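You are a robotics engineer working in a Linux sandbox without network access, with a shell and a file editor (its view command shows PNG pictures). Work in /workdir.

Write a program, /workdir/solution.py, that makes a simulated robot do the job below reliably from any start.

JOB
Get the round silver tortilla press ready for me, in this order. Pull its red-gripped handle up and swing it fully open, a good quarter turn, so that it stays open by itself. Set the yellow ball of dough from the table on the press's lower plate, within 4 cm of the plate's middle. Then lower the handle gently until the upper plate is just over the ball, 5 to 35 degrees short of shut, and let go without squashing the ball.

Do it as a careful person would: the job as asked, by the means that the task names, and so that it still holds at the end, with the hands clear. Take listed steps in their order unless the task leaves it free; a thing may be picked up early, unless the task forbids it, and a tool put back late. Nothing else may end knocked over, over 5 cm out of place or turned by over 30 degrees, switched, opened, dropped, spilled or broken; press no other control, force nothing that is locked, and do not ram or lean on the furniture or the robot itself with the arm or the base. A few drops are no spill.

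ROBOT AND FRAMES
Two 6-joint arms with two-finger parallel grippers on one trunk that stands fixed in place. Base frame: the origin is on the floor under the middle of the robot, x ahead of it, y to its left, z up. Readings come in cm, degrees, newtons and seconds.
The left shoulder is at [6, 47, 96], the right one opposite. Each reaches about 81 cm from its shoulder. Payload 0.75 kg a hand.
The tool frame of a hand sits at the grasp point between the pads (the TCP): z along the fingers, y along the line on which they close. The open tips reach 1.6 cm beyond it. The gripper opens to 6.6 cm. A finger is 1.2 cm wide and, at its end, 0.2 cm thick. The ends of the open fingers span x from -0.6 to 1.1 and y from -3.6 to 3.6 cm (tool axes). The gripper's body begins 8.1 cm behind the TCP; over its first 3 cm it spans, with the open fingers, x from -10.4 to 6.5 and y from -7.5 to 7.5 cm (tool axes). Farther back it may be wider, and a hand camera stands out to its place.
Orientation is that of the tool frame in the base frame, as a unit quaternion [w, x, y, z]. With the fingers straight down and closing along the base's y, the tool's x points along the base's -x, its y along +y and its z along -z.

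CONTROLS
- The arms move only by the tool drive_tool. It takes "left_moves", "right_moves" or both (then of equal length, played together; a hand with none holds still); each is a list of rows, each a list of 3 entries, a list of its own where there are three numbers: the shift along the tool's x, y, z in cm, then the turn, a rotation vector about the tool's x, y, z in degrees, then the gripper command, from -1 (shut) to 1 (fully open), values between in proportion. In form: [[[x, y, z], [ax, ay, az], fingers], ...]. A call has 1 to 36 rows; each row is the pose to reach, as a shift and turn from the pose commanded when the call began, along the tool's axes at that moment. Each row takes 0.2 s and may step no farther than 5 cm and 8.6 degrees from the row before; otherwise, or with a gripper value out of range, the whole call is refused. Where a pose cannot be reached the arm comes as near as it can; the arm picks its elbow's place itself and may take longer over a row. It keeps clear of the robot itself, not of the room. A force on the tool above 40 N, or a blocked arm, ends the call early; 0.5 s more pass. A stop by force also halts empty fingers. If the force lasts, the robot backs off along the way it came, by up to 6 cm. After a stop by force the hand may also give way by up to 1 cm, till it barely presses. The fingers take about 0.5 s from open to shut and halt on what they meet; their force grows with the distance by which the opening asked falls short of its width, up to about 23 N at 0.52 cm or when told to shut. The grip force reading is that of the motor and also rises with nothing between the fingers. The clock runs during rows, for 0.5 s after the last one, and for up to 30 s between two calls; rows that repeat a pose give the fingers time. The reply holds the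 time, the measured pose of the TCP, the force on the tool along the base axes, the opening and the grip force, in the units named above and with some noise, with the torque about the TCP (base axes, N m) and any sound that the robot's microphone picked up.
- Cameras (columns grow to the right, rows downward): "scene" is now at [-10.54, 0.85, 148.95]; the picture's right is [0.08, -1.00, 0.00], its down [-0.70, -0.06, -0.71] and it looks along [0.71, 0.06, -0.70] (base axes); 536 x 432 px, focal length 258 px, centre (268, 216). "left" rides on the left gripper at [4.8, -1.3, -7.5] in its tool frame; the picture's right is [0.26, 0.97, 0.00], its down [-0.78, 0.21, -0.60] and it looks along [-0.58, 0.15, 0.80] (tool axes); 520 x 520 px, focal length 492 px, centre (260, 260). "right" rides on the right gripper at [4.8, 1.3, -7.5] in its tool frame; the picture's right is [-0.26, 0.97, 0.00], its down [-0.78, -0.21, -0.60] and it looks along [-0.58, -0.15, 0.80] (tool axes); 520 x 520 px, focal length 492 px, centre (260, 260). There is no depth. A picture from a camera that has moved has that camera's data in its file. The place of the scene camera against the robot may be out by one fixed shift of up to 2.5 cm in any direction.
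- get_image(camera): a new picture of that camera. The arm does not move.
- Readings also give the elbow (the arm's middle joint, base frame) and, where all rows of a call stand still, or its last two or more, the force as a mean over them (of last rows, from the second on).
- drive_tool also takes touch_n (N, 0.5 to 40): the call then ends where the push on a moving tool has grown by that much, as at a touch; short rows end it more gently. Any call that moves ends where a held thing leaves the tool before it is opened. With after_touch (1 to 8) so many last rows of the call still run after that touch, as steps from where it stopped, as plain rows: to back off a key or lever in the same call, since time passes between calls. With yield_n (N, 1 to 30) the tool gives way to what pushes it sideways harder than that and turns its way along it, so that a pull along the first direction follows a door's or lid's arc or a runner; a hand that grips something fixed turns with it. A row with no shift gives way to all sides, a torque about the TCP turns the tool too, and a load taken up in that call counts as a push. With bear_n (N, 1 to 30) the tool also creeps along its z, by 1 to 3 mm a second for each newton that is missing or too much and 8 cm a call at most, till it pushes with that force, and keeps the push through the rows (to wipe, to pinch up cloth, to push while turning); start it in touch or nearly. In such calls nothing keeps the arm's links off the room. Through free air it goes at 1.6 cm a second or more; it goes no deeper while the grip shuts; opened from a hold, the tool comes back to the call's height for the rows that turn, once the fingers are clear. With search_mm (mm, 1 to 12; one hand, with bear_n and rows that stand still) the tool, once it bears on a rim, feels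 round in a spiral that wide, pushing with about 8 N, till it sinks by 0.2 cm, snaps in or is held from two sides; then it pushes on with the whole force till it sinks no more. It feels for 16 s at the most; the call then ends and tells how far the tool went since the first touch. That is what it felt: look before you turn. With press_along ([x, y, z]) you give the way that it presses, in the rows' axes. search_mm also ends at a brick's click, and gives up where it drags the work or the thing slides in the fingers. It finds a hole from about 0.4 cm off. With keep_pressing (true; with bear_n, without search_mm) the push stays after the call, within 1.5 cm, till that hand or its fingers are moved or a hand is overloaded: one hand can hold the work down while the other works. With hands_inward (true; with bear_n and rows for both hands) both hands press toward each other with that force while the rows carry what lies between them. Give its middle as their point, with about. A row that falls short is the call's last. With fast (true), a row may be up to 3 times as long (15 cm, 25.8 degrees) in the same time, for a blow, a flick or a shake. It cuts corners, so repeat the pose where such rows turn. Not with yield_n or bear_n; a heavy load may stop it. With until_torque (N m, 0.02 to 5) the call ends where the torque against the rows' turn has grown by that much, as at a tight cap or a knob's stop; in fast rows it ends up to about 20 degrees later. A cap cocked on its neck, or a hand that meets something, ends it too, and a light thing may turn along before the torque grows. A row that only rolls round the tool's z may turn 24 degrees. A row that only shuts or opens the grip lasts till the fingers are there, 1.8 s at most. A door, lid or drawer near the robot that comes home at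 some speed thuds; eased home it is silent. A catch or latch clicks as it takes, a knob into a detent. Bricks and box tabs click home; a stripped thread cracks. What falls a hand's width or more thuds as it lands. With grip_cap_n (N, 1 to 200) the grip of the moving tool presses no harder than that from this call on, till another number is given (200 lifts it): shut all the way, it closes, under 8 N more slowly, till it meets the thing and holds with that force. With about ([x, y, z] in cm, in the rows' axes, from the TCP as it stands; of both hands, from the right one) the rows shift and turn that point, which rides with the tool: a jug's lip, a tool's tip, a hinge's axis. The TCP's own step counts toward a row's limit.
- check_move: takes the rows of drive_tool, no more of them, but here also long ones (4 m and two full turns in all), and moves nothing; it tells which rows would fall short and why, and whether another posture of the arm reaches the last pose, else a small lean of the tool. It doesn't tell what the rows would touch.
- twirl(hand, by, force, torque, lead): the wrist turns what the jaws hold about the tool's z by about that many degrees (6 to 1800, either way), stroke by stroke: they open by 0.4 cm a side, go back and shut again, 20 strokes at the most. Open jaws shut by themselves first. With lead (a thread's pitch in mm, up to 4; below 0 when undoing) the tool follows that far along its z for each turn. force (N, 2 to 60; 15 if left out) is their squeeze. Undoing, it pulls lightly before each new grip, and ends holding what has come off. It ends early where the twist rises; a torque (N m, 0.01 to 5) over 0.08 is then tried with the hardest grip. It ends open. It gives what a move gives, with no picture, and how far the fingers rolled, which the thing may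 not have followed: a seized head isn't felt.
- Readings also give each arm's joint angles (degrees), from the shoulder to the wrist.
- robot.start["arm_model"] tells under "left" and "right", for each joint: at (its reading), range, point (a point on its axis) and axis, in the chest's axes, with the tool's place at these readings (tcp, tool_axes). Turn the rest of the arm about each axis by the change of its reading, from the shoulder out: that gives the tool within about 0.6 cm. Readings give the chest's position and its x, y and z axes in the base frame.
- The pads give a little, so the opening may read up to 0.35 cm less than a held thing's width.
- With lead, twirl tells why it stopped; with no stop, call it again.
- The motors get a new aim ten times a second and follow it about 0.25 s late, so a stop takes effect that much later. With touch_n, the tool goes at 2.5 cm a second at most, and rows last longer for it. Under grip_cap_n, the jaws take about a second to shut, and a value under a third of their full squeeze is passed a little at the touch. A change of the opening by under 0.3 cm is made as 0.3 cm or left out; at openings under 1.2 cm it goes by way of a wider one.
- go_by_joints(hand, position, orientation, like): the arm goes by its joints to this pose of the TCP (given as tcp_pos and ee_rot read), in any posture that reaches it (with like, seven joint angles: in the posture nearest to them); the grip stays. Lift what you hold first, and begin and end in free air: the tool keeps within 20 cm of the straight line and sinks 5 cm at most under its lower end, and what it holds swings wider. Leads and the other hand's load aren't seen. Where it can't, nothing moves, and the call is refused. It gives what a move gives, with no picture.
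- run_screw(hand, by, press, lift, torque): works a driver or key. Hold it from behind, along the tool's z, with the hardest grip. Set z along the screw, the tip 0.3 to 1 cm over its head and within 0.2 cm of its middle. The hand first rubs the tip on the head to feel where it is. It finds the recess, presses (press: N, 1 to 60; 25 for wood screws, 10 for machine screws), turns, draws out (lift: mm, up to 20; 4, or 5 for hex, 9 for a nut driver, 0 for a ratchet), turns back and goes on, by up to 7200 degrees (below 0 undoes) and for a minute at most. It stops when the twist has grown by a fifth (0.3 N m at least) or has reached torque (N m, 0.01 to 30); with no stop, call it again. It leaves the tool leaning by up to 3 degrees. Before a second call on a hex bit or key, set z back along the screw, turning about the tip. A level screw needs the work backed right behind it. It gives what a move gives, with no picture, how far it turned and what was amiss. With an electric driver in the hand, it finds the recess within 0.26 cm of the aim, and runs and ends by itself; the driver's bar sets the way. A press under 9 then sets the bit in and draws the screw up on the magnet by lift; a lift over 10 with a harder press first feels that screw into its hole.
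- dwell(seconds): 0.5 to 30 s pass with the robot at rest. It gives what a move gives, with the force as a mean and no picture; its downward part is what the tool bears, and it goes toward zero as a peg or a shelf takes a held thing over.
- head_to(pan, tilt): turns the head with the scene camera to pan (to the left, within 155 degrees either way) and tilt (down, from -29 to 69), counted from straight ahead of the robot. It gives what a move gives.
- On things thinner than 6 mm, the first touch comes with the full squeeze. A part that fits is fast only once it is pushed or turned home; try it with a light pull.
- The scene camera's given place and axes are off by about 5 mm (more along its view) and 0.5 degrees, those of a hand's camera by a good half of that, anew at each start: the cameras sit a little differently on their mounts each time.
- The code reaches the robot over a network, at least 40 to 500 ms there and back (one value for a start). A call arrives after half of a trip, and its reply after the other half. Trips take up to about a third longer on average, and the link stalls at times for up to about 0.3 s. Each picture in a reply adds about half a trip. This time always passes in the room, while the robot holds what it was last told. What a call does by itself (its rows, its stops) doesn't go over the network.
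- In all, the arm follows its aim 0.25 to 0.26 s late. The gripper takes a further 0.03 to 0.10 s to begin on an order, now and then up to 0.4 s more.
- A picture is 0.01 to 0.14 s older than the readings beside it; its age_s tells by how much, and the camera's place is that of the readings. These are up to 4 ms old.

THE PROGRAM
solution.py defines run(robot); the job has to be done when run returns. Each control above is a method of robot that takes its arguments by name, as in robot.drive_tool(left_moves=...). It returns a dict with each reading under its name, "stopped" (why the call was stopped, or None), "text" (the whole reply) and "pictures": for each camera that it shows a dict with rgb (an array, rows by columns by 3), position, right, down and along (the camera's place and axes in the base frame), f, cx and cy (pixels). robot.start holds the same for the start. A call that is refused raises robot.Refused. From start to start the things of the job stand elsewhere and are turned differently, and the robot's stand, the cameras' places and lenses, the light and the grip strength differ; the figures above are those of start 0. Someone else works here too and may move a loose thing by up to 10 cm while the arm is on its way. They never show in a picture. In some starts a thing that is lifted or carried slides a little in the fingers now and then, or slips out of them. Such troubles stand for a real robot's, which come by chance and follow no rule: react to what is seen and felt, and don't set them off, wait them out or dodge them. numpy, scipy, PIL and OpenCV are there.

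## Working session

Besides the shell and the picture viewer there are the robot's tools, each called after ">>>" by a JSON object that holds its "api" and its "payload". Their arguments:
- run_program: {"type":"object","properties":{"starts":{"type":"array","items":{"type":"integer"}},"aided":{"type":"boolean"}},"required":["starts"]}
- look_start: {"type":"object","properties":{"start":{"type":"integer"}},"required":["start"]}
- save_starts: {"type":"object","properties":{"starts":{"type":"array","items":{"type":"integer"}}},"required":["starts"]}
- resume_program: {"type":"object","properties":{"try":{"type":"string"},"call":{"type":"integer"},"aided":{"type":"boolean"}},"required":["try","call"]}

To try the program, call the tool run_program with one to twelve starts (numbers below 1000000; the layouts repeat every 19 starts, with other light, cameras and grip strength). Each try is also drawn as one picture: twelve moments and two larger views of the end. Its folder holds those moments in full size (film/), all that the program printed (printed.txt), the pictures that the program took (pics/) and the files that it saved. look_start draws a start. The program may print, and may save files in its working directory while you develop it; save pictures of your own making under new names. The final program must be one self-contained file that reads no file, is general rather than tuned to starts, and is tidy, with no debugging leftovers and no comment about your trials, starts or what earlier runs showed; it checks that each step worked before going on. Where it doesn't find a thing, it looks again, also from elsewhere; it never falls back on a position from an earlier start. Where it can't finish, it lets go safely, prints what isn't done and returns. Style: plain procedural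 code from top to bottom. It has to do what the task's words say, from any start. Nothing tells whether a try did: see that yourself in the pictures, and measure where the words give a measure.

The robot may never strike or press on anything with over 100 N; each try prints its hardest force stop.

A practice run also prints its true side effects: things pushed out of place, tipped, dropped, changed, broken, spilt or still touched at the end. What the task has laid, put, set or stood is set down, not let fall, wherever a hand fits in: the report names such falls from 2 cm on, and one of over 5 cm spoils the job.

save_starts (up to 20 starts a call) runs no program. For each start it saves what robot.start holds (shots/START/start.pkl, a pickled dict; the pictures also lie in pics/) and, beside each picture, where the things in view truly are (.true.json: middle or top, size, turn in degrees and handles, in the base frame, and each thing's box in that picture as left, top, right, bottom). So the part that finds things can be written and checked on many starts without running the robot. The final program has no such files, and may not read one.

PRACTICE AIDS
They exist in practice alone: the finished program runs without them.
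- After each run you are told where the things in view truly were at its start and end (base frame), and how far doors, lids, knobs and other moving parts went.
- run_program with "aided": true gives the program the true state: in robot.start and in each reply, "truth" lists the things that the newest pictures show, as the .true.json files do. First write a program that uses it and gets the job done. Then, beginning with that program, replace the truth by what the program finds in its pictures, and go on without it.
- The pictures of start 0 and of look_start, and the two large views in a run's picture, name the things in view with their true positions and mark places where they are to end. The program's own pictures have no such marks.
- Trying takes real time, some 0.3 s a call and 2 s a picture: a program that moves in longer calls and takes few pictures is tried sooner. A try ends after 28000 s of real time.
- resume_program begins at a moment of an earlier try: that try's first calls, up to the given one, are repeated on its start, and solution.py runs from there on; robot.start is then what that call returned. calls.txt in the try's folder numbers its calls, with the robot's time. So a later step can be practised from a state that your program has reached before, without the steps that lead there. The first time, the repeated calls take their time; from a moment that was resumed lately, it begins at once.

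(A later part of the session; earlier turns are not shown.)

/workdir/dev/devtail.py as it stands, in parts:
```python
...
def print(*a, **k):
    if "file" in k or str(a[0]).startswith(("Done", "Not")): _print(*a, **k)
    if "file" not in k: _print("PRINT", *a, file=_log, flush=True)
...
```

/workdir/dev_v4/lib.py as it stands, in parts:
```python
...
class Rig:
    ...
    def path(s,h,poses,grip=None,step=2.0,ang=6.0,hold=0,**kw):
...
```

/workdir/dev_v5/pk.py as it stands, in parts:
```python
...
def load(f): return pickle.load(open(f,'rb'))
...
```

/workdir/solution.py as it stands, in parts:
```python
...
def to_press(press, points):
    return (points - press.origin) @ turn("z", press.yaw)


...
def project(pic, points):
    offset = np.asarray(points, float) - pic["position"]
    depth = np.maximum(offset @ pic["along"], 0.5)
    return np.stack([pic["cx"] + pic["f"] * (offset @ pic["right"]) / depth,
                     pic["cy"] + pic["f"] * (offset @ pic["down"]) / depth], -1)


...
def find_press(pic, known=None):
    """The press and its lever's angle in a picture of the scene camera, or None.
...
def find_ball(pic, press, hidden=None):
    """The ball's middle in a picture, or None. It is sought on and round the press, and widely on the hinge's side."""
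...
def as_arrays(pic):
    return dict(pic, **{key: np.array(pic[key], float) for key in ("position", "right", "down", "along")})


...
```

```bash
cd /workdir; sed -n 860,1246p solution.py
```

```text
def hand_picture(rig, hand):
    """A picture from a hand's camera, with the camera's place put right, and the mask of the fingers."""
    pic, (pos, rot) = picture(rig, hand), tool_pose(rig, hand)
    pic["position"] += rot @ rig.camera_error[hand]
    return pic, finger_mask(pic, pos, rot, opening(rig, hand))


def moved(press, shift):
    return SimpleNamespace(origin=press.origin + shift, yaw=press.yaw, angle=press.angle)


def press_for(rig, hand):
    """The press where this arm's readings place it, which is some cm from where the scene camera does."""
    return moved(rig.press, rig.shift[hand])


def survey(rig):
    """Get both arms out of the way and find the press, turning the head as needed. Gives the picture."""
    for hand in SIDE:
        park(rig, hand)
    for view in HEAD_VIEWS:
        if view != rig.view:
            rig.reading, rig.view = rig.robot.head_to(pan=view[0], tilt=view[1]), view
        pic = picture(rig, "scene")
        press = find_press(pic, rig.press)
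        if press is not None:
            if rig.press is None or norm(press.origin - rig.press.origin) > 2.5:
                rig.shift, rig.sighted = {hand: np.zeros(3) for hand in SIDE}, set()
            rig.press = press
            return pic
    raise NotDone("the press can't be found")


def search_ball(rig):
    """Look over the table with the right hand's camera, first where the ball last was.

    Gives the ball's place in the press's frame.
    """
    press = press_for(rig, "right")
    for spot in SEARCH_SPOTS[np.argsort(norm(SEARCH_SPOTS - rig.last_ball))]:
        if not travel(rig, "right", *plan_look(press, from_press(press, spot)), press):
            continue
        pic, hidden = hand_picture(rig, "right")
        seen = (norm(spot) < 20 and locate_press(pic, press)) or press
        ball = find_ball(pic, seen, hidden)
        if ball is not None and locate_ball(pic, hidden, ball, 1.0) is not None:
            return to_press(seen, ball)
    raise NotDone("the ball can't be found")


def grip_middle(press):
    return from_press(press, swung(GRIP, press.angle))


def see_grip(rig, hand, press, doubt):
    """The grip's middle as a hand's camera sees it, or None."""
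    found = locate_grip(*hand_picture(rig, hand), grip_middle(press), grip_axes(press, press.angle), doubt)
    return found and found[0]


def see_ball(rig, expected, doubt):
    return locate_ball(*hand_picture(rig, "right"), expected, doubt)


# ---------------------------------------------------------------- the handle

def choose_hold(rig, end, marks):
    """The best (hand, hold) for taking the lever to an angle, or None.

    A shut lever is rather lifted by the left arm: the right one would have to begin at full stretch,
    where the friction of its joints reads as a large force.
    """
    plans = []
    for hand in SIDE:
        known = [(hold, bonus) for arm, hold, bonus in marks if arm == hand]
        merit, hold = plan_stroke(hand, press_for(rig, hand), end, known)
        if hold is not None:
            plans.append((merit + (hand == "left" and rig.press.angle < 45), hand, hold))
    return max(plans)[1:] if plans else None


def sight_grip(rig, end):
    """Bring a hand before the grip and find the grip with its camera, till plan and view agree.

    Gives the (hand, hold) that is set for a stroke to this angle, or None if the hand doesn't see the grip.
    """
    marks = list(rig.failed)
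    for tries in range(5):
        choice = choose_hold(rig, end, marks)
        hand, hold = choice or choose_hold(rig, rig.press.angle, marks) or (None, None)
        if hand is None:
            break
        park(rig, "left" if hand == "right" else "right")
        press = press_for(rig, hand)
        (pos,), (rot,) = on_grip(press, hold, press.angle)
        there = travel(rig, hand, pos - rot @ GRIP_LOOKS[0], rot, press)
        middle = see_grip(rig, hand, press, 3.0) if there else None
        if middle is None:
            rig.failed.append((hand, hold, -1.5))
            return None
        rig.sighted.add(hand)
        for arm in {hand} | (set(SIDE) - rig.sighted):
            rig.shift[arm] = middle - grip_middle(rig.press)
        if choice and (norm(middle - grip_middle(press)) < 1.2 or tries > 2):
            return choice
        marks = rig.failed + [(hand, hold, 0.5)]
    raise NotDone("neither hand can move the handle that far")


def holds_grip(rig, hand):
    return 1.5 < opening(rig, hand) < 3.2


def let_go(rig, hand):
    """Take the strain off the arm, open the fingers and draw them back."""
    pos, rot = tool_pose(rig, hand)
    drive(rig, hand, *line(rig.aim[hand], (pos + SAG, rot), 0.5))
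    widths = np.linspace(opening(rig, hand), JAW_SPAN, 5)[1:].clip(0, JAW_SPAN)
    set_jaws(rig, hand, np.r_[2 * widths / JAW_SPAN - 1, 1, 1])
    back_off(rig, hand)


def take_grip(rig, hand, hold):
    """Shut a hand round the grip that it has sighted.

    Gives the press as the hand finds it from close by, or None with the hand open and drawn back.
    """
    press = press_for(rig, hand)
    (pos,), (rot,) = on_grip(press, hold, press.angle)
    there = settle(rig, hand, pos - rot @ GRIP_LOOKS[1], rot, 0.5)
    middle = see_grip(rig, hand, press, 1.0) if there else None
    if middle is not None:
        rig.shift[hand] = middle - grip_middle(rig.press)
        press = press_for(rig, hand)
        (pos,), (rot,) = on_grip(press, hold, press.angle)
        if settle(rig, hand, pos, rot, 0.3):
            set_jaws(rig, hand, [0.5, 0.1, -0.2, -1, -1, -1], grip_cap_n=GRIP_SQUEEZE)
            if holds_grip(rig, hand):
                return press
    rig.failed.append((hand, hold, -1.5))
    let_go(rig, hand)
    return None


def swing(rig, hand, press, hold, end, pace):
    """Move the held lever along its arc by so many degrees a row. Tells whether it got to the end."""
    angles = np.linspace(press.angle, end, int(abs(end - press.angle) / pace) + 2)
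    pos, rot = on_grip(press, hold, angles)
    fade = np.clip(1 - abs(angles - press.angle) / 30, 0, 1)[:, None]
    pos = pos + SAG + fade * (rig.aim[hand][0] - pos[0] - SAG)
    rot = as_matrix(fade * as_vector(rig.aim[hand][1] @ rot[0].T)) @ rot
    through = follow(rig, hand, pos[1:], rot[1:])
    press.angle = end if through else lever_angle(press, hold, tool_pose(rig, hand)[0])
    return through and holds_grip(rig, hand)


def rest_lever(rig, hand, press, hold):
    """Lower the held lever till the ball bears it, and draw the hand back. Tells whether that went well.

    For the last part the fingers open and the grip lies on the lower one, so that nothing can push
    it down. The hand camera shows when it parts from that finger.
    """
    if not swing(rig, hand, press, hold, 44.0, 2.0):
        return False
    pos, rot = tool_pose(rig, hand)
    angle = lever_angle(press, hold, pos)
    press = moved(press, pos - on_grip(press, hold, angle)[0][0])
    up = np.sign(rot[2, 1])
    offset = np.array([0, up * (JAW_SPAN / 2 - GRIP_RADIUS), 0])
    shares = np.r_[0, 0, 0, np.linspace(0, 1, 10)]
    widths = np.where(shares > 0, np.interp(shares, [0, 1], [opening(rig, hand), JAW_SPAN]), 0)
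    pos, rot = on_grip(press, hold, angle - 6 * shares)
    drive(rig, hand, pos + SAG + rotate(rot, np.outer(shares, offset)), rot, 2 * widths / JAW_SPAN - 1)
    rig.jaws[hand], heights = 1.0, []
    for number, angle in enumerate(np.arange(angle - 6, 4, -3)):
        press.angle = angle
        (pos,), (rot,) = on_grip(press, hold, angle)
        if number > 0:
            follow(rig, hand, *line(rig.aim[hand], (pos + SAG + rot @ offset, rot), 0.3))
        middle = see_grip(rig, hand, press, 1.0)
        if middle is None:
            if angle < ON_BALL - 2:
                break
            continue
        pos, rot = tool_pose(rig, hand)
        axis = grip_axes(press, angle)[:, 1]
        _, across, ahead = (middle + axis * ((pos - middle) @ axis) - pos) @ rot
        heights.append(up * across)
        if heights[-1] > min(heights[-4:]) + (0.7 if angle < ON_BALL + 8 else 1.8):
            break
        offset[2] += np.clip(0.4 * (ahead - GRIP_HELD[2]), -0.5, 0.5)
    back_off(rig, hand)
    rig.press.angle = ON_BALL
    return True


def move_lever(rig, end):
    """Make one stroke of the lever to an angle. Where that fails, let go of it where it rests."""
    choice = sight_grip(rig, end)
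    press = choice and take_grip(rig, *choice)
    if not press:
        return
    (hand, hold), start = choice, press.angle
    if end == ON_BALL and rest_lever(rig, hand, press, hold):
        return
    if end == ON_BALL or not swing(rig, hand, press, hold, end, 2.0):
        rig.failed.append((hand, hold, -1.5))
        if holds_grip(rig, hand) and press.angle < UPRIGHT - 5:
            swing(rig, hand, press, hold, min(start + 1, UPRIGHT), 2.0)
    rig.press.angle = press.angle
    let_go(rig, hand)


def open_press(rig):
    """Stand the lever up, then take it anew and swing it to its stop: no one hold reaches all the way."""
    rig.failed = []
    for tries in range(10):
        survey(rig)
        if rig.press.angle > FULLY_OPEN - (3 if tries < 4 else 6):
            return
        move_lever(rig, UPRIGHT if rig.press.angle < UPRIGHT - 15 else FULLY_OPEN)
    raise NotDone("the press doesn't stay fully open")


def lower_lever(rig):
    """Bring the lever back upright, then take it anew and rest it on the ball."""
    rig.failed = []
    for _ in range(8):
        move_lever(rig, UPRIGHT if rig.press.angle > UPRIGHT + 12 else ON_BALL)
        pic = survey(rig)
        if rig.press.angle < 5:
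            raise NotDone("the press has shut too far")
        if rig.press.angle < 35:
            return
        ball = find_ball(pic, rig.press)
        astray = ball is not None and norm(to_press(rig.press, ball)[:2]) > 3.6
        if astray and norm(search_ball(rig)[:2]) > 3.6:
            raise NotDone("the ball has left the plate's middle")
    raise NotDone("the handle isn't low enough")


# ---------------------------------------------------------------- the ball

def holds_ball(rig):
    return 2.7 < opening(rig, "right") < 5.4


def ball_in_hand(rig):
    """Where the held ball lies in the tool frame, or None if the fingers are empty."""
    if not holds_ball(rig):
        return None
    pos, rot = tool_pose(rig, "right")
    found = see_ball(rig, pos + rot @ BALL_HELD, 1.0)
    return BALL_HELD if found is None else (found - pos) @ rot


def take_ball(rig, press, ball, rot, doubt):
    """Close the right hand softly on the ball, if that is within the doubt of its place and stays there.

    Gives where it lies in the tool frame, or None with the hand open and drawn back.
    """
    if not travel(rig, "right", ball - rot @ BALL_LOOKS[0], rot, press):
        return None
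    for doubt, offset in zip((doubt, 1.8, 1.4), [*BALL_LOOKS[1:], BALL_HELD]):
        expected, ball = ball, see_ball(rig, ball, doubt)
        if (ball is None or norm(ball[:2] - expected[:2]) > doubt
                or not settle(rig, "right", ball - rot @ offset, rot, 0.25)):
            back_off(rig, "right", 4)
            return None
    set_jaws(rig, "right", [-1] * 10, grip_cap_n=BALL_SQUEEZE)
    held = ball_in_hand(rig)
    if held is None or norm(held - BALL_HELD) > 1.2:
        let_go(rig, "right")
        return None
    return held


def steer_ball(rig, place, rot, within, step):
    """Bring the ball's middle straight to a place, however it has slid in the fingers, if it is still in them."""
    held = ball_in_hand(rig)
    if held is not None:
        settle(rig, "right", place - rot @ held, rot, within, step)


def set_ball_down(rig, place, rot):
    """Lower the held ball till its middle is at this place, open the fingers and draw them back.

    Fingers that have lost the ball first go straight up, so that they don't drag it along.
    """
    steer_ball(rig, place + [0, 0, HOVER], rot, 0.4, 2.0)
    steer_ball(rig, place + [0, 0, 0.45], rot, 0.3, 0.3)
    if not holds_ball(rig):
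        pos, axes = tool_pose(rig, "right")
        glide(rig, "right", pos + [0, 0, 4.5], axes)
    set_jaws(rig, "right", [0.6, 0.8, 1, 1, 1])
    back_off(rig, "right")


def carry_ball(rig, press, ball, place, rot, held, trust):
    """Carry the held ball from where it was expected and set it down at a place, or else on the way there.

    Where the hand has found the ball tells by how much the arm's readings are off, as far as the
    expected spot is to be trusted (0 to 1). That corrects the way and the place.
    """
    pos, axes = tool_pose(rig, "right")
    miss = pos + axes @ held - ball
    offset = np.r_[trust * miss[:2] / max(norm(miss[:2]) / 2.5, 1.0), miss[2]]
    press, place = moved(press, offset), place + offset
    carry = plan_carry(press, ball + miss, rot, place)
    if carry is None:
        let_go(rig, "right")
        return
    way, axes, rot = carry[1][:-LEG], carry[2][:-LEG], carry[2][-1]
    # The arm sags as it draws in, but hardly as it passes the lever.
    sag = np.interp(np.arange(len(way)), [LEG, 2 * LEG], [1.0, 0.0])
    corners = [rig.aim["right"], *zip(way + np.outer(sag, SAG), axes)]
    parts = [line(a, b, 0.1, 0.3) for a, b in zip(corners, corners[1:])]
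    if follow(rig, "right", *spaced(*map(np.concatenate, zip(*parts)), 1.8)):
        steer_ball(rig, way[-1] + axes[-1] @ BALL_HELD, axes[-1], 0.3, 0.6)
    else:
        rig.reading = rig.robot.dwell(seconds=0.5)
        pos, rot = tool_pose(rig, "right")
        place = pos + rot @ held
        place[2] = rest_height(press, place)
    rig.last_ball = to_press(press, place)
    set_ball_down(rig, place, rot)


def load_press(rig):
    """Move the ball till it is seen on the plate. From beside the hinge it first goes to a clearing."""
    misses = 0
    for _ in range(14):
        ball = find_ball(survey(rig), rig.press)
        if rig.press.angle < UPRIGHT:
            raise NotDone("the press has fallen shut")
        searched = ball is None or misses % 3 == 2
        ball = search_ball(rig) if searched else to_press(rig.press, ball)
        if norm(ball[:2]) < 2.8:
            return
        press, rig.last_ball = press_for(rig, "right"), ball
        ball, place, clearing = from_press(press, [ball, ON_PLATE, CLEARING])
        merit, rot = plan_pick(press, ball, place)
        if merit < -2.6 and norm(clearing - ball) > 5:
            other_merit, other = plan_pick(press, ball, clearing)
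            if other_merit + plan_pick(press, clearing, place)[0] > merit + 0.8:
                place, rot = clearing, other
        if rot is None and searched:
            raise NotDone("the ball is out of reach")
        held = None if rot is None else take_ball(rig, press, ball, rot, 5.5 if misses or searched else 3.8)
        misses = misses + 1 if held is None else 0
        if held is not None:
            carry_ball(rig, press, ball, place, rot, held, trust=0.0 if searched else 0.85)
    raise NotDone("the ball isn't on the plate")


# ---------------------------------------------------------------- the job

def work_through(rig):
    """Do the steps in their order. Gives None, or the words for what is left undone."""
    steps = [("open the press", open_press), ("set the ball on the plate", load_press),
             ("lower the handle", lower_lever)]
    for number, (_, step) in enumerate(steps):
        try:
            step(rig)
        except (NotDone, rig.robot.Refused) as problem:
            return f"{', '.join(name for name, _ in steps[number:])}. Reason: {problem}"
    return None


def run(robot):
    rig = SimpleNamespace(robot=robot, reading=robot.start, view=None, press=None, shift={}, sighted=set(),
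                          last_ball=BEHIND_LID, failed=[], aim={}, jaws={}, camera_error={})
    for hand in SIDE:
        rig.aim[hand], rig.jaws[hand] = tool_pose(rig, hand), 1.0
        rig.camera_error[hand] = camera_error(as_arrays(robot.start["pictures"][hand]), *tool_pose(rig, hand),
                                              hand, opening(rig, hand))
    for _ in range(2):
        undone = work_through(rig)
        if undone is None:
            print(f"Done: the ball is on the plate and the handle rests {rig.press.angle:.0f} degrees short of shut.")
            return
    for hand in SIDE:
        with suppress(NotDone):
            park(rig, hand)
    print(f"Not done: {undone}.")
```

```bash
cd /workdir; cat > /tmp/chk.py <<'E'
import sys,glob,json,numpy as np
from PIL import Image, ImageDraw
sys.path.insert(0,'/workdir')
import solution as S
run=sys.argv[1]
tiles=[]
for d in sorted(glob.glob(f'/workdir/runs/{run}_start*')):
    press=None;last=None
    fs=sorted(glob.glob(d+'/pics/*_scene.png'))[1:]
    for f in fs:
        j=json.load(open(f[:-4]+'.json'))
        pic=S.as_arrays(dict(j,rgb=np.array(Image.open(f).convert('RGB'))))
        p=S.find_press(pic,press)
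        if p is None: continue
        press=p
        if p.angle>70:
            b=S.find_ball(pic,p)
            if b is not None: last=(f,pic,p,S.to_press(p,b))
    f,pic,p,b=last
    print(d.split('_')[-1],f.split('/')[-1],'lever %.0f'%p.angle,'ball',b.round(1),'off %.1f'%np.hypot(*b[:2]))
    c=S.project(pic,p.origin+[0,0,4]).astype(int)
    row=[]
    for g in (f,fs[-1]):
        im=Image.open(g).convert('RGB').crop((c[0]-65,c[1]-55,c[0]+55,c[1]+35)).resize((300,225),Image.LANCZOS)
        ImageDraw.Draw(im).text((3,3),d.split('start')[-1]+' '+g.split('/')[-1],fill=(0,255,255));row.append(im)
    tiles+=row
W=Image.new('RGB',(300*4,225*((len(tiles)+3)//4)))
for i,t in enumerate(tiles):W.paste(t,(300*(i%4),225*(i//4)))
W.save('/tmp/chk.png')
E
PYTHONDONTWRITEBYTECODE=1 python3 /tmp/chk.py 034; for s in 3004 3005 3009 3010; do echo == $s; grep -n "grip_cap" runs/034_start$s/calls.txt | cut -c1-150; done; head -5 runs/034_start3010/calls.txt
```

```text
start3001 100_scene.png lever 84 ball [0.5 1.  4.4] off 1.1
start3002 099_scene.png lever 84 ball [0.9 0.8 4.4] off 1.2
start3003 097_scene.png lever 84 ball [-0.2  1.5  4.4] off 1.6
start3004 138_scene.png lever 85 ball [0.  0.9 4.4] off 0.9
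start3005 141_scene.png lever 82 ball [-0.  -0.   4.4] off 0.0
start3006 105_scene.png lever 83 ball [0.  0.4 4.4] off 0.4
start3007 112_scene.png lever 84 ball [0.4 1.4 4.4] off 1.5
start3008 099_scene.png lever 83 ball [0.4 1.1 4.4] off 1.2
start3009 115_scene.png lever 83 ball [0.  0.8 4.4] off 0.8
start3010 130_scene.png lever 83 ball [0.  1.5 4.4] off 1.5
start3011 104_scene.png lever 85 ball [-0.2  1.1  4.4] off 1.2
start3012 102_scene.png lever 83 ball [-0.2  0.6  4.4] off 0.6
== 3004
== 3005
== 3009
== 3010
1 3.0 s drive_tool
2 4.3 s head_to
3 4.5 s get_image
4 10.3 s drive_tool
5 10.5 s get_image
```

View /tmp/chk.png

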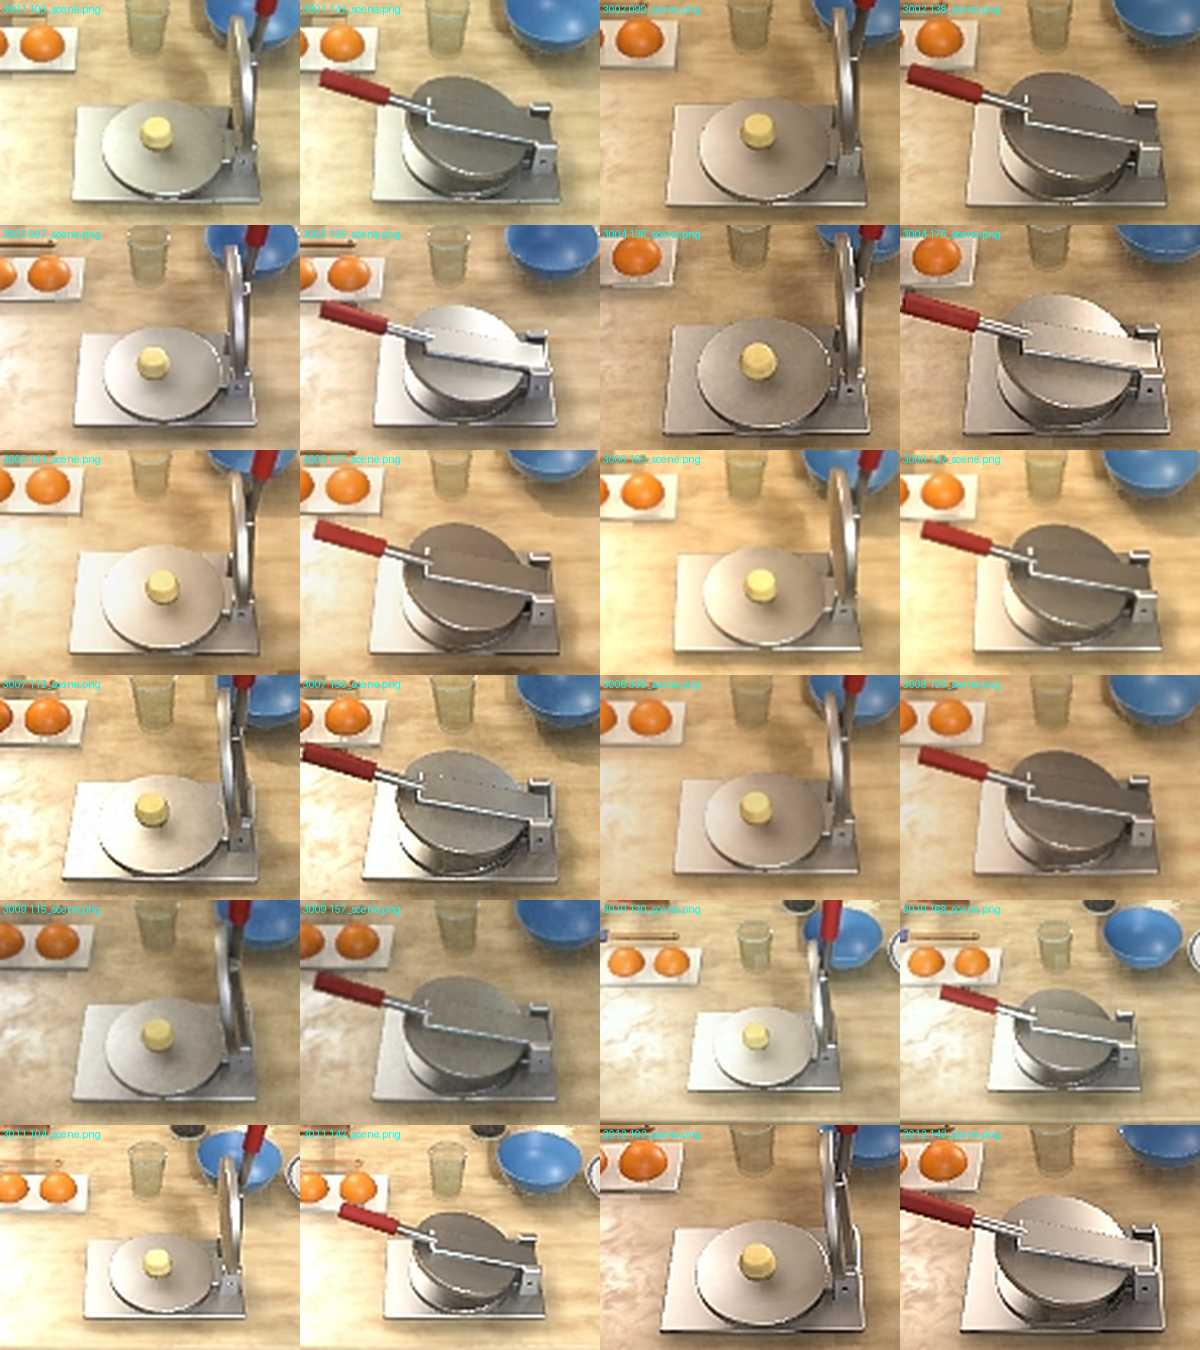

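>>> {"api": "run_program", "payload": {"starts": [4013,4014,4015,4016,4017,4018,4019,4020,4021,4022,4023,4024]}}

```text
start 4013: the program ran to its end; ended at 228 s after 117 calls; force stops 0; side effects: none; picture: runs/035_start4013/film.png
truly, at the start (base frame, cm): tortilla press lever middle [38.0, -3.4, 80.6], turned to -0.0 degrees (shut 0.0, open 105.0); masa ball middle [41.5, -38.4, 77.6], turned -75.0 degrees; tortilla press plate top [38.0, -5.0, 78.8], turned -180.0 degrees; tortilla press middle [38.0, -5.2, 79.5], turned -180.0 degrees
truly, at the end (base frame, cm): tortilla press lever middle [38.0, -3.9, 83.6], turned to 14.9 degrees (shut 0.0, open 105.0); spoon middle [58.0, -54.0, 76.4], turned -180.0 degrees; plantain chunk middle [60.7, 41.7, 78.7], turned 90.0 degrees
truly, parts that move: tortilla press lever turns from 0 (shut) to 105 (open) degrees: -0 at the start, -0 to 105 on the way, 14.9 at the end
Done: the ball is on the plate and the handle rests 15 degrees short of shut.

start 4014: the program ran to its end; ended at 213 s after 108 calls; force stops 0; side effects: none; picture: runs/035_start4014/film.png
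truly, at the start (base frame, cm): tortilla press lever middle [43.0, 6.6, 80.6], turned to -0.0 degrees (shut 0.0, open 105.0); masa ball middle [42.1, -19.6, 77.6], turned 30.0 degrees; tortilla press plate top [43.0, 5.0, 78.8], turned 180.0 degrees
truly, at the end (base frame, cm): tortilla press lever middle [43.0, 6.0, 83.7], turned to 15.2 degrees (shut 0.0, open 105.0)
truly, parts that move: tortilla press lever turns from 0 (shut) to 105 (open) degrees: -0 at the start, -0 to 105 on the way, 15.2 at the end
Done: the ball is on the plate and the handle rests 15 degrees short of shut.

start 4015: the program ran to its end; ended at 256 s after 123 calls; force stops 0; side effects: none; picture: runs/035_start4015/film.png
truly, at the start (base frame, cm): tortilla press lever middle [43.0, 1.6, 80.6], turned to -0.0 degrees (shut 0.0, open 105.0); masa ball middle [44.4, -37.0, 77.6], turned 90.0 degrees; tortilla press plate top [43.0, 0.0, 78.8], turned -180.0 degrees; tortilla press middle [43.0, -0.2, 79.5], turned -180.0 degrees
truly, at the end (base frame, cm): tortilla press lever middle [43.0, 1.0, 83.8], turned to 15.7 degrees (shut 0.0, open 105.0); masa ball middle [43.2, 0.7, 80.3], turned 116.0 degrees
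truly, parts that move: tortilla press lever turns from 0 (shut) to 105 (open) degrees: -0 at the start, -0 to 105 on the way, 15.7 at the end
Done: the ball is on the plate and the handle rests 16 degrees short of shut.

start 4016: the program ran to its end; ended at 211 s after 120 calls; force stops 0; side effects: none; picture: runs/035_start4016/film.png
truly, at the start (base frame, cm): tortilla press lever middle [38.0, 6.6, 80.6], turned to -0.0 degrees (shut 0.0, open 105.0); masa ball middle [41.9, -21.6, 77.6], turned 24.0 degrees; tortilla press plate top [38.0, 5.0, 78.8], turned 180.0 degrees
truly, at the end (base frame, cm): tortilla press lever middle [37.9, 6.0, 83.8], turned to 16.0 degrees (shut 0.0, open 105.0); masa ball middle [37.6, 5.5, 80.3], turned 27.0 degrees; dried corn canister middle [57.0, -58.5, 81.5], turned -90.0 degrees; spoon middle [58.0, -44.0, 76.4], turned -180.0 degrees
truly, parts that move: tortilla press lever turns from 0 (shut) to 105 (open) degrees: -0 at the start, -0 to 105 on the way, 16 at the end
Done: the ball is on the plate and the handle rests 15 degrees short of shut.

start 4017: the program ran to its end; ended at 272 s after 133 calls; force stops 0; side effects: none; picture: runs/035_start4017/film.png
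truly, at the start (base frame, cm): tortilla press lever middle [43.0, 6.6, 80.6], turned to -0.0 degrees (shut 0.0, open 105.0); masa ball middle [48.3, -12.0, 77.6], turned 71.0 degrees; tortilla press plate top [43.0, 5.0, 78.8], turned 180.0 degrees
truly, at the end (base frame, cm): tortilla press lever middle [43.0, 6.1, 83.6], turned to 14.5 degrees (shut 0.0, open 105.0)
truly, parts that move: tortilla press lever turns from 0 (shut) to 105 (open) degrees: -0 at the start, -0 to 105 on the way, 14.5 at the end
Done: the ball is on the plate and the handle rests 14 degrees short of shut.

start 4018: the program ran to its end; ended at 287 s after 127 calls; force stops 0; side effects: none; picture: runs/035_start4018/film.png
truly, at the start (base frame, cm): tortilla press lever middle [48.0, -3.4, 80.6], turned to -0.0 degrees (shut 0.0, open 105.0); masa ball middle [43.6, -39.2, 77.6], turned -28.0 degrees; tortilla press plate top [48.0, -5.0, 78.8], turned 180.0 degrees
truly, at the end (base frame, cm): tortilla press lever middle [48.0, -4.0, 83.8], turned to 15.6 degrees (shut 0.0, open 105.0)
truly, parts that move: tortilla press lever turns from 0 (shut) to 105 (open) degrees: -0 at the start, -0 to 105 on the way, 15.6 at the end
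Done: the ball is on the plate and the handle rests 16 degrees short of shut.

start 4019: the program ran to its end; ended at 193 s after 101 calls; force stops 0; side effects: none; picture: runs/035_start4019/film.png
truly, at the start (base frame, cm): tortilla press lever middle [43.0, 6.6, 80.6], turned to -0.0 degrees (shut 0.0, open 105.0); masa ball middle [46.3, -23.8, 77.6], turned -22.0 degrees; tortilla press plate top [43.0, 5.0, 78.8], turned 180.0 degrees
truly, at the end (base frame, cm): tortilla press lever middle [43.0, 6.1, 83.6], turned to 14.9 degrees (shut 0.0, open 105.0); masa ball middle [43.4, 6.3, 80.4], turned -8.0 degrees
truly, parts that move: tortilla press lever turns from 0 (shut) to 105 (open) degrees: -0 at the start, -0 to 105 on the way, 14.9 at the end
Done: the ball is on the plate and the handle rests 15 degrees short of shut.

start 4020: the program ran to its end; ended at 253 s after 124 calls; force stops 0; side effects: none; picture: runs/035_start4020/film.png
truly, at the start (base frame, cm): tortilla press lever middle [43.0, 1.6, 80.6], turned to -0.0 degrees (shut 0.0, open 105.0); masa ball middle [44.9, -22.6, 77.6], turned -9.0 degrees; tortilla press plate top [43.0, 0.0, 78.8], turned 180.0 degrees; tortilla press middle [43.0, -0.2, 79.5], turned 180.0 degrees
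truly, at the end (base frame, cm): tortilla press lever middle [43.0, 1.0, 83.7], turned to 15.2 degrees (shut 0.0, open 105.0); masa ball middle [43.2, 1.0, 80.4], turned -14.0 degrees; tortilla press plate top [43.0, 0.0, 78.8], turned -180.0 degrees
truly, parts that move: tortilla press lever turns from 0 (shut) to 105 (open) degrees: -0 at the start, -0 to 105 on the way, 15.2 at the end
Done: the ball is on the plate and the handle rests 14 degrees short of shut.

start 4021: the program ran to its end; ended at 390 s after 191 calls; force stops 0; side effects: none; picture: runs/035_start4021/film.png
truly, at the start (base frame, cm): tortilla press lever middle [33.0, 1.6, 80.6], turned to -0.0 degrees (shut 0.0, open 105.0); masa ball middle [37.4, -28.6, 77.6], turned 148.0 degrees; tortilla press plate top [33.0, 0.0, 78.8], turned 180.0 degrees; tortilla press middle [33.0, -0.2, 79.5], turned 180.0 degrees
truly, at the end (base frame, cm): tortilla press lever middle [33.0, 1.0, 83.8], turned to 15.8 degrees (shut 0.0, open 105.0); spoon middle [53.0, -49.0, 76.4], turned -180.0 degrees; plantain chunk middle [55.7, 46.6, 78.7], turned 90.0 degrees; dried corn canister middle [52.0, -63.5, 81.5], turned -90.0 degrees; plantain chunk middle [58.0, 50.7, 78.7], turned 90.0 degrees; orange half middle [54.0, 27.5, 78.9], turned 90.0 degrees; side plate middle [58.0, 48.0, 76.6], turned 90.0 degrees; plantain chunk middle [60.4, 46.7, 78.7], turned 90.0 degrees
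truly, parts that move: tortilla press lever turns from 0 (shut) to 105 (open) degrees: -0 at the start, -0 to 105 on the way, 15.8 at the end
Done: the ball is on the plate and the handle rests 18 degrees short of shut.

start 4022: the program ran to its end; ended at 226 s after 108 calls; force stops 0; side effects: none; picture: runs/035_start4022/film.png
truly, at the start (base frame, cm): tortilla press lever middle [38.0, -3.4, 80.6], turned to -0.0 degrees (shut 0.0, open 105.0); masa ball middle [45.4, -35.5, 77.6], turned 64.0 degrees; tortilla press plate top [38.0, -5.0, 78.8], turned 180.0 degrees; tortilla press middle [38.0, -5.2, 79.5], turned 180.0 degrees
truly, at the end (base frame, cm): tortilla press lever middle [38.0, -4.0, 83.7], turned to 15.3 degrees (shut 0.0, open 105.0); spoon middle [58.0, -54.0, 76.4], turned -180.0 degrees
truly, parts that move: tortilla press lever turns from 0 (shut) to 105 (open) degrees: -0 at the start, -0 to 105 on the way, 15.3 at the end
Done: the ball is on the plate and the handle rests 16 degrees short of shut.

start 4023: the program ran to its end; ended at 272 s after 135 calls; force stops 0; side effects: none; picture: runs/035_start4023/film.png
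truly, at the start (base frame, cm): tortilla press lever middle [38.0, 1.6, 80.6], turned to -0.0 degrees (shut 0.0, open 105.0); masa ball middle [43.8, -17.8, 77.6], turned -102.0 degrees; tortilla press plate top [38.0, 0.0, 78.8], turned 180.0 degrees; tortilla press middle [38.0, -0.2, 79.5], turned 180.0 degrees
truly, at the end (base frame, cm): tortilla press lever middle [38.0, 1.0, 83.8], turned to 15.7 degrees (shut 0.0, open 105.0); masa ball middle [38.1, 0.7, 80.4], turned -96.0 degrees; spoon middle [58.0, -49.0, 76.4], turned -180.0 degrees; plantain chunk middle [60.7, 46.6, 78.7], turned 90.0 degrees; dried corn canister middle [57.0, -63.5, 81.5], turned -90.0 degrees
truly, parts that move: tortilla press lever turns from 0 (shut) to 105 (open) degrees: -0 at the start, -0 to 105 on the way, 15.7 at the end
Done: the ball is on the plate and the handle rests 15 degrees short of shut.

start 4024: the program ran to its end; ended at 204 s after 97 calls; force stops 0; side effects: none; picture: runs/035_start4024/film.png
truly, at the start (base frame, cm): tortilla press lever middle [43.0, 6.6, 80.6], turned to -0.0 degrees (shut 0.0, open 105.0); masa ball middle [43.4, -34.3, 77.6], turned -42.0 degrees; tortilla press plate top [43.0, 5.0, 78.8], turned 180.0 degrees; tortilla press middle [43.0, 4.8, 79.5], turned 180.0 degrees
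truly, at the end (base frame, cm): tortilla press lever middle [42.9, 6.1, 83.8], turned to 15.6 degrees (shut 0.0, open 105.0)
truly, parts that move: tortilla press lever turns from 0 (shut) to 105 (open) degrees: -0 at the start, -0 to 105 on the way, 15.6 at the end
Done: the ball is on the plate and the handle rests 14 degrees short of shut.
```

```bash
cd /workdir; PYTHONDONTWRITEBYTECODE=1 python3 /tmp/chk.py 035; for d in runs/035_start*; do echo "$d dwell $(grep -c dwell $d/calls.txt) scene $(ls $d/pics/*_scene.png | wc -l)"; done; for d in runs/034_start*; do echo "$d scene $(ls $d/pics/*_scene.png | wc -l)"; done
```

```text
start4013 106_scene.png lever 85 ball [0.5 0.8 4.4] off 0.9
start4014 099_scene.png lever 84 ball [0.1 1.  4.4] off 1.0
start4015 110_scene.png lever 84 ball [0.3 0.5 4.4] off 0.6
start4016 105_scene.png lever 84 ball [-0.1  0.8  4.4] off 0.8
start4017 134_scene.png lever 84 ball [0.2 1.6 4.4] off 1.6
start4018 119_scene.png lever 86 ball [0.3 0.8 4.4] off 0.8
start4019 097_scene.png lever 83 ball [0.2 1.4 4.4] off 1.4
start4020 111_scene.png lever 84 ball [0.  0.8 4.4] off 0.8
start4021 184_scene.png lever 84 ball [0.4 0.7 4.4] off 0.8
start4022 099_scene.png lever 85 ball [0.  1.  4.4] off 1.0
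start4023 139_scene.png lever 83 ball [-0.1  0.5  4.4] off 0.5
start4024 097_scene.png lever 84 ball [0.5 0.8 4.4] off 0.9
runs/035_start4013 dwell 0 scene 8
runs/035_start4014 dwell 0 scene 8
runs/035_start4015 dwell 0 scene 9
runs/035_start4016 dwell 0 scene 8
runs/035_start4017 dwell 0 scene 10
runs/035_start4018 dwell 0 scene 9
runs/035_start4019 dwell 0 scene 8
runs/035_start4020 dwell 0 scene 9
runs/035_start4021 dwell 1 scene 12
runs/035_start4022 dwell 0 scene 8
runs/035_start4023 dwell 0 scene 9
runs/035_start4024 dwell 0 scene 8
runs/034_start3001 scene 8
runs/034_start3002 scene 8
runs/034_start3003 scene 8
runs/034_start3004 scene 10
runs/034_start3005 scene 10
runs/034_start3006 scene 8
runs/034_start3007 scene 9
runs/034_start3008 scene 8
runs/034_start3009 scene 9
runs/034_start3010 scene 9
runs/034_start3011 scene 8
runs/034_start3012 scene 8
```

View /workdir/runs/035_start4021/film.png

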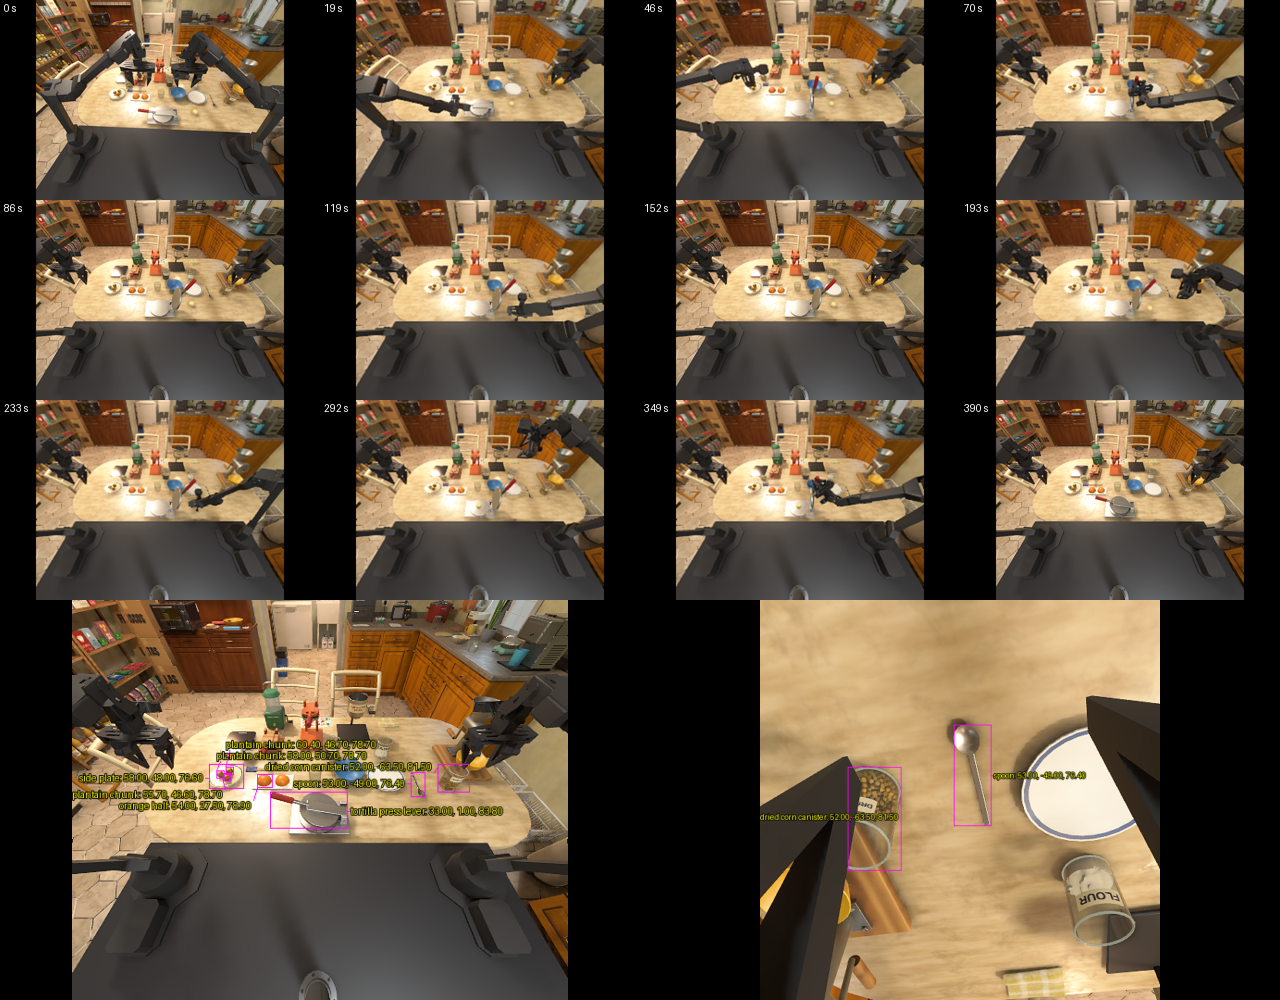

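```bash
cd /workdir; grep -n -B4 -A6 dwell runs/035_start4021/calls.txt; cat > /tmp/seq.py <<'E'
import sys,glob,json,numpy as np
from PIL import Image
sys.path.insert(0,'/workdir')
import solution as S
for d in sorted(glob.glob('/workdir/runs/03[45]_start*')):
    fs=sorted(glob.glob(d+'/pics/*_scene.png'))[1:]
    if len(fs)<=7: continue
    press=None;out=[]
    for f in fs:
        j=json.load(open(f[:-4]+'.json'))
        pic=S.as_arrays(dict(j,rgb=np.array(Image.open(f).convert('RGB'))))
        p=S.find_press(pic,press)
        if p is None: out.append('none');continue
        press=p;b=S.find_ball(pic,p)
        out.append('%s:%.0f %s'%(f.split('/')[-1][:3],p.angle,'-' if b is None else '(%.0f,%.0f)'%tuple(S.to_press(p,b)[:2])))
    print(d[-4:],' | '.join(out))
E
PYTHONDONTWRITEBYTECODE=1 python3 /tmp/seq.py; ls runs/035_start4021/pics/*.png | xargs -n1 basename | tr '\n' ' '
```

```text
81-81 173.1 s drive_tool
82-82 177.1 s drive_tool
83-83 177.2 s get_image
84-84 181.1 s drive_tool
85:85 182.2 s dwell
86-86 183.9 s drive_tool
87-87 185.9 s drive_tool
88-88 188.1 s drive_tool
89-89 193.2 s drive_tool
90-90 196.2 s drive_tool
91-91 196.3 s get_image
3004 005:0 (-5,-22) | 024:85 (-5,-21) | 046:106 (-5,-22) | 047:106 (-5,-22) | 075:105 (4,-31) | 087:105 (9,-40) | 119:106 (-0,1) | 138:85 (0,1) | 176:17 -
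3005 003:0 (8,-18) | 025:85 (8,-18) | 047:104 - | 048:104 - | 062:104 - | 096:104 (3,-31) | 124:104 (-0,-0) | 141:82 (-0,-0) | 177:14 -
3007 003:0 (-2,-25) | 027:84 (-1,-24) | 046:105 (-1,-25) | 047:106 (-1,-25) | 058:106 (-4,-19) | 093:105 (1,1) | 112:84 (0,1) | 150:16 -
3009 003:0 (3,-27) | 028:85 (4,-27) | 054:106 (4,-27) | 055:106 (4,-27) | 066:106 (-1,-30) | 097:106 (-0,1) | 115:83 (0,1) | 157:14 -
3010 003:0 (4,-17) | 023:85 (5,-17) | 044:105 - | 045:105 - | 080:106 (3,-30) | 113:105 (0,1) | 130:83 (0,2) | 168:14 -
4015 005:0 (0,-37) | 028:82 (1,-37) | 051:105 (1,-37) | 052:105 (1,-37) | 061:105 (-4,-29) | 093:105 (0,0) | 110:84 (0,1) | 151:16 -
4017 003:0 (5,-18) | 025:86 (5,-17) | 046:106 - | 047:106 - | 063:106 (0,-19) | 091:106 (3,-25) | 115:106 (0,1) | 134:84 (0,2) | 158:14 -
4018 005:0 (-5,-34) | 030:84 (-5,-35) | 052:105 (-5,-35) | 053:105 (-5,-35) | 066:105 (1,-41) | 100:105 (0,0) | 119:86 (0,1) | 157:16 -
4020 005:0 (1,-23) | 026:85 (2,-23) | 047:105 (2,-23) | 048:105 (2,-23) | 060:105 (7,-28) | 091:105 (0,1) | 111:84 (0,1) | 150:14 -
4021 005:0 (4,-29) | 028:85 (4,-29) | 050:105 (4,-29) | 051:106 (4,-29) | 061:106 (-3,-28) | 090:106 (4,-31) | 114:106 (-1,-27) | 139:105 (3,-31) | 168:105 (0,1) | 184:84 (0,1) | 224:18 -
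4023 003:0 (5,-18) | 029:84 (6,-18) | 050:105 - | 051:105 - | 085:105 (3,-31) | 120:105 (-0,1) | 139:83 (-0,1) | 161:15 -
000_left.png 000_right.png 000_scene.png 005_scene.png 008_left.png 010_left.png 014_left.png 028_scene.png 032_right.png 035_right.png 038_right.png 050_scene.png 051_scene.png 054_right.png 057_right.png 061_scene.png 064_right.png 067_right.png 071_right.png 075_right.png 077_right.png 080_right.png 084_right.png 090_scene.png 094_right.png 097_right.png 100_right.png 104_right.png 114_scene.png 117_right.png 119_right.png 121_right.png 125_right.png 127_right.png 128_right.png 130_right.png 139_scene.png 142_right.png 146_right.png 148_right.png 152_right.png 156_right.png 158_right.png 160_right.png 168_scene.png 171_right.png 173_right.png 184_scene.png 187_right.png 189_right.png 191_right.png 197_right.png 199_right.png 201_right.png 203_right.png 205_right.png 207_right.png 210_right.png 212_right.png 214_right.png 216_right.png 218_right.png 224_scene.png 
```

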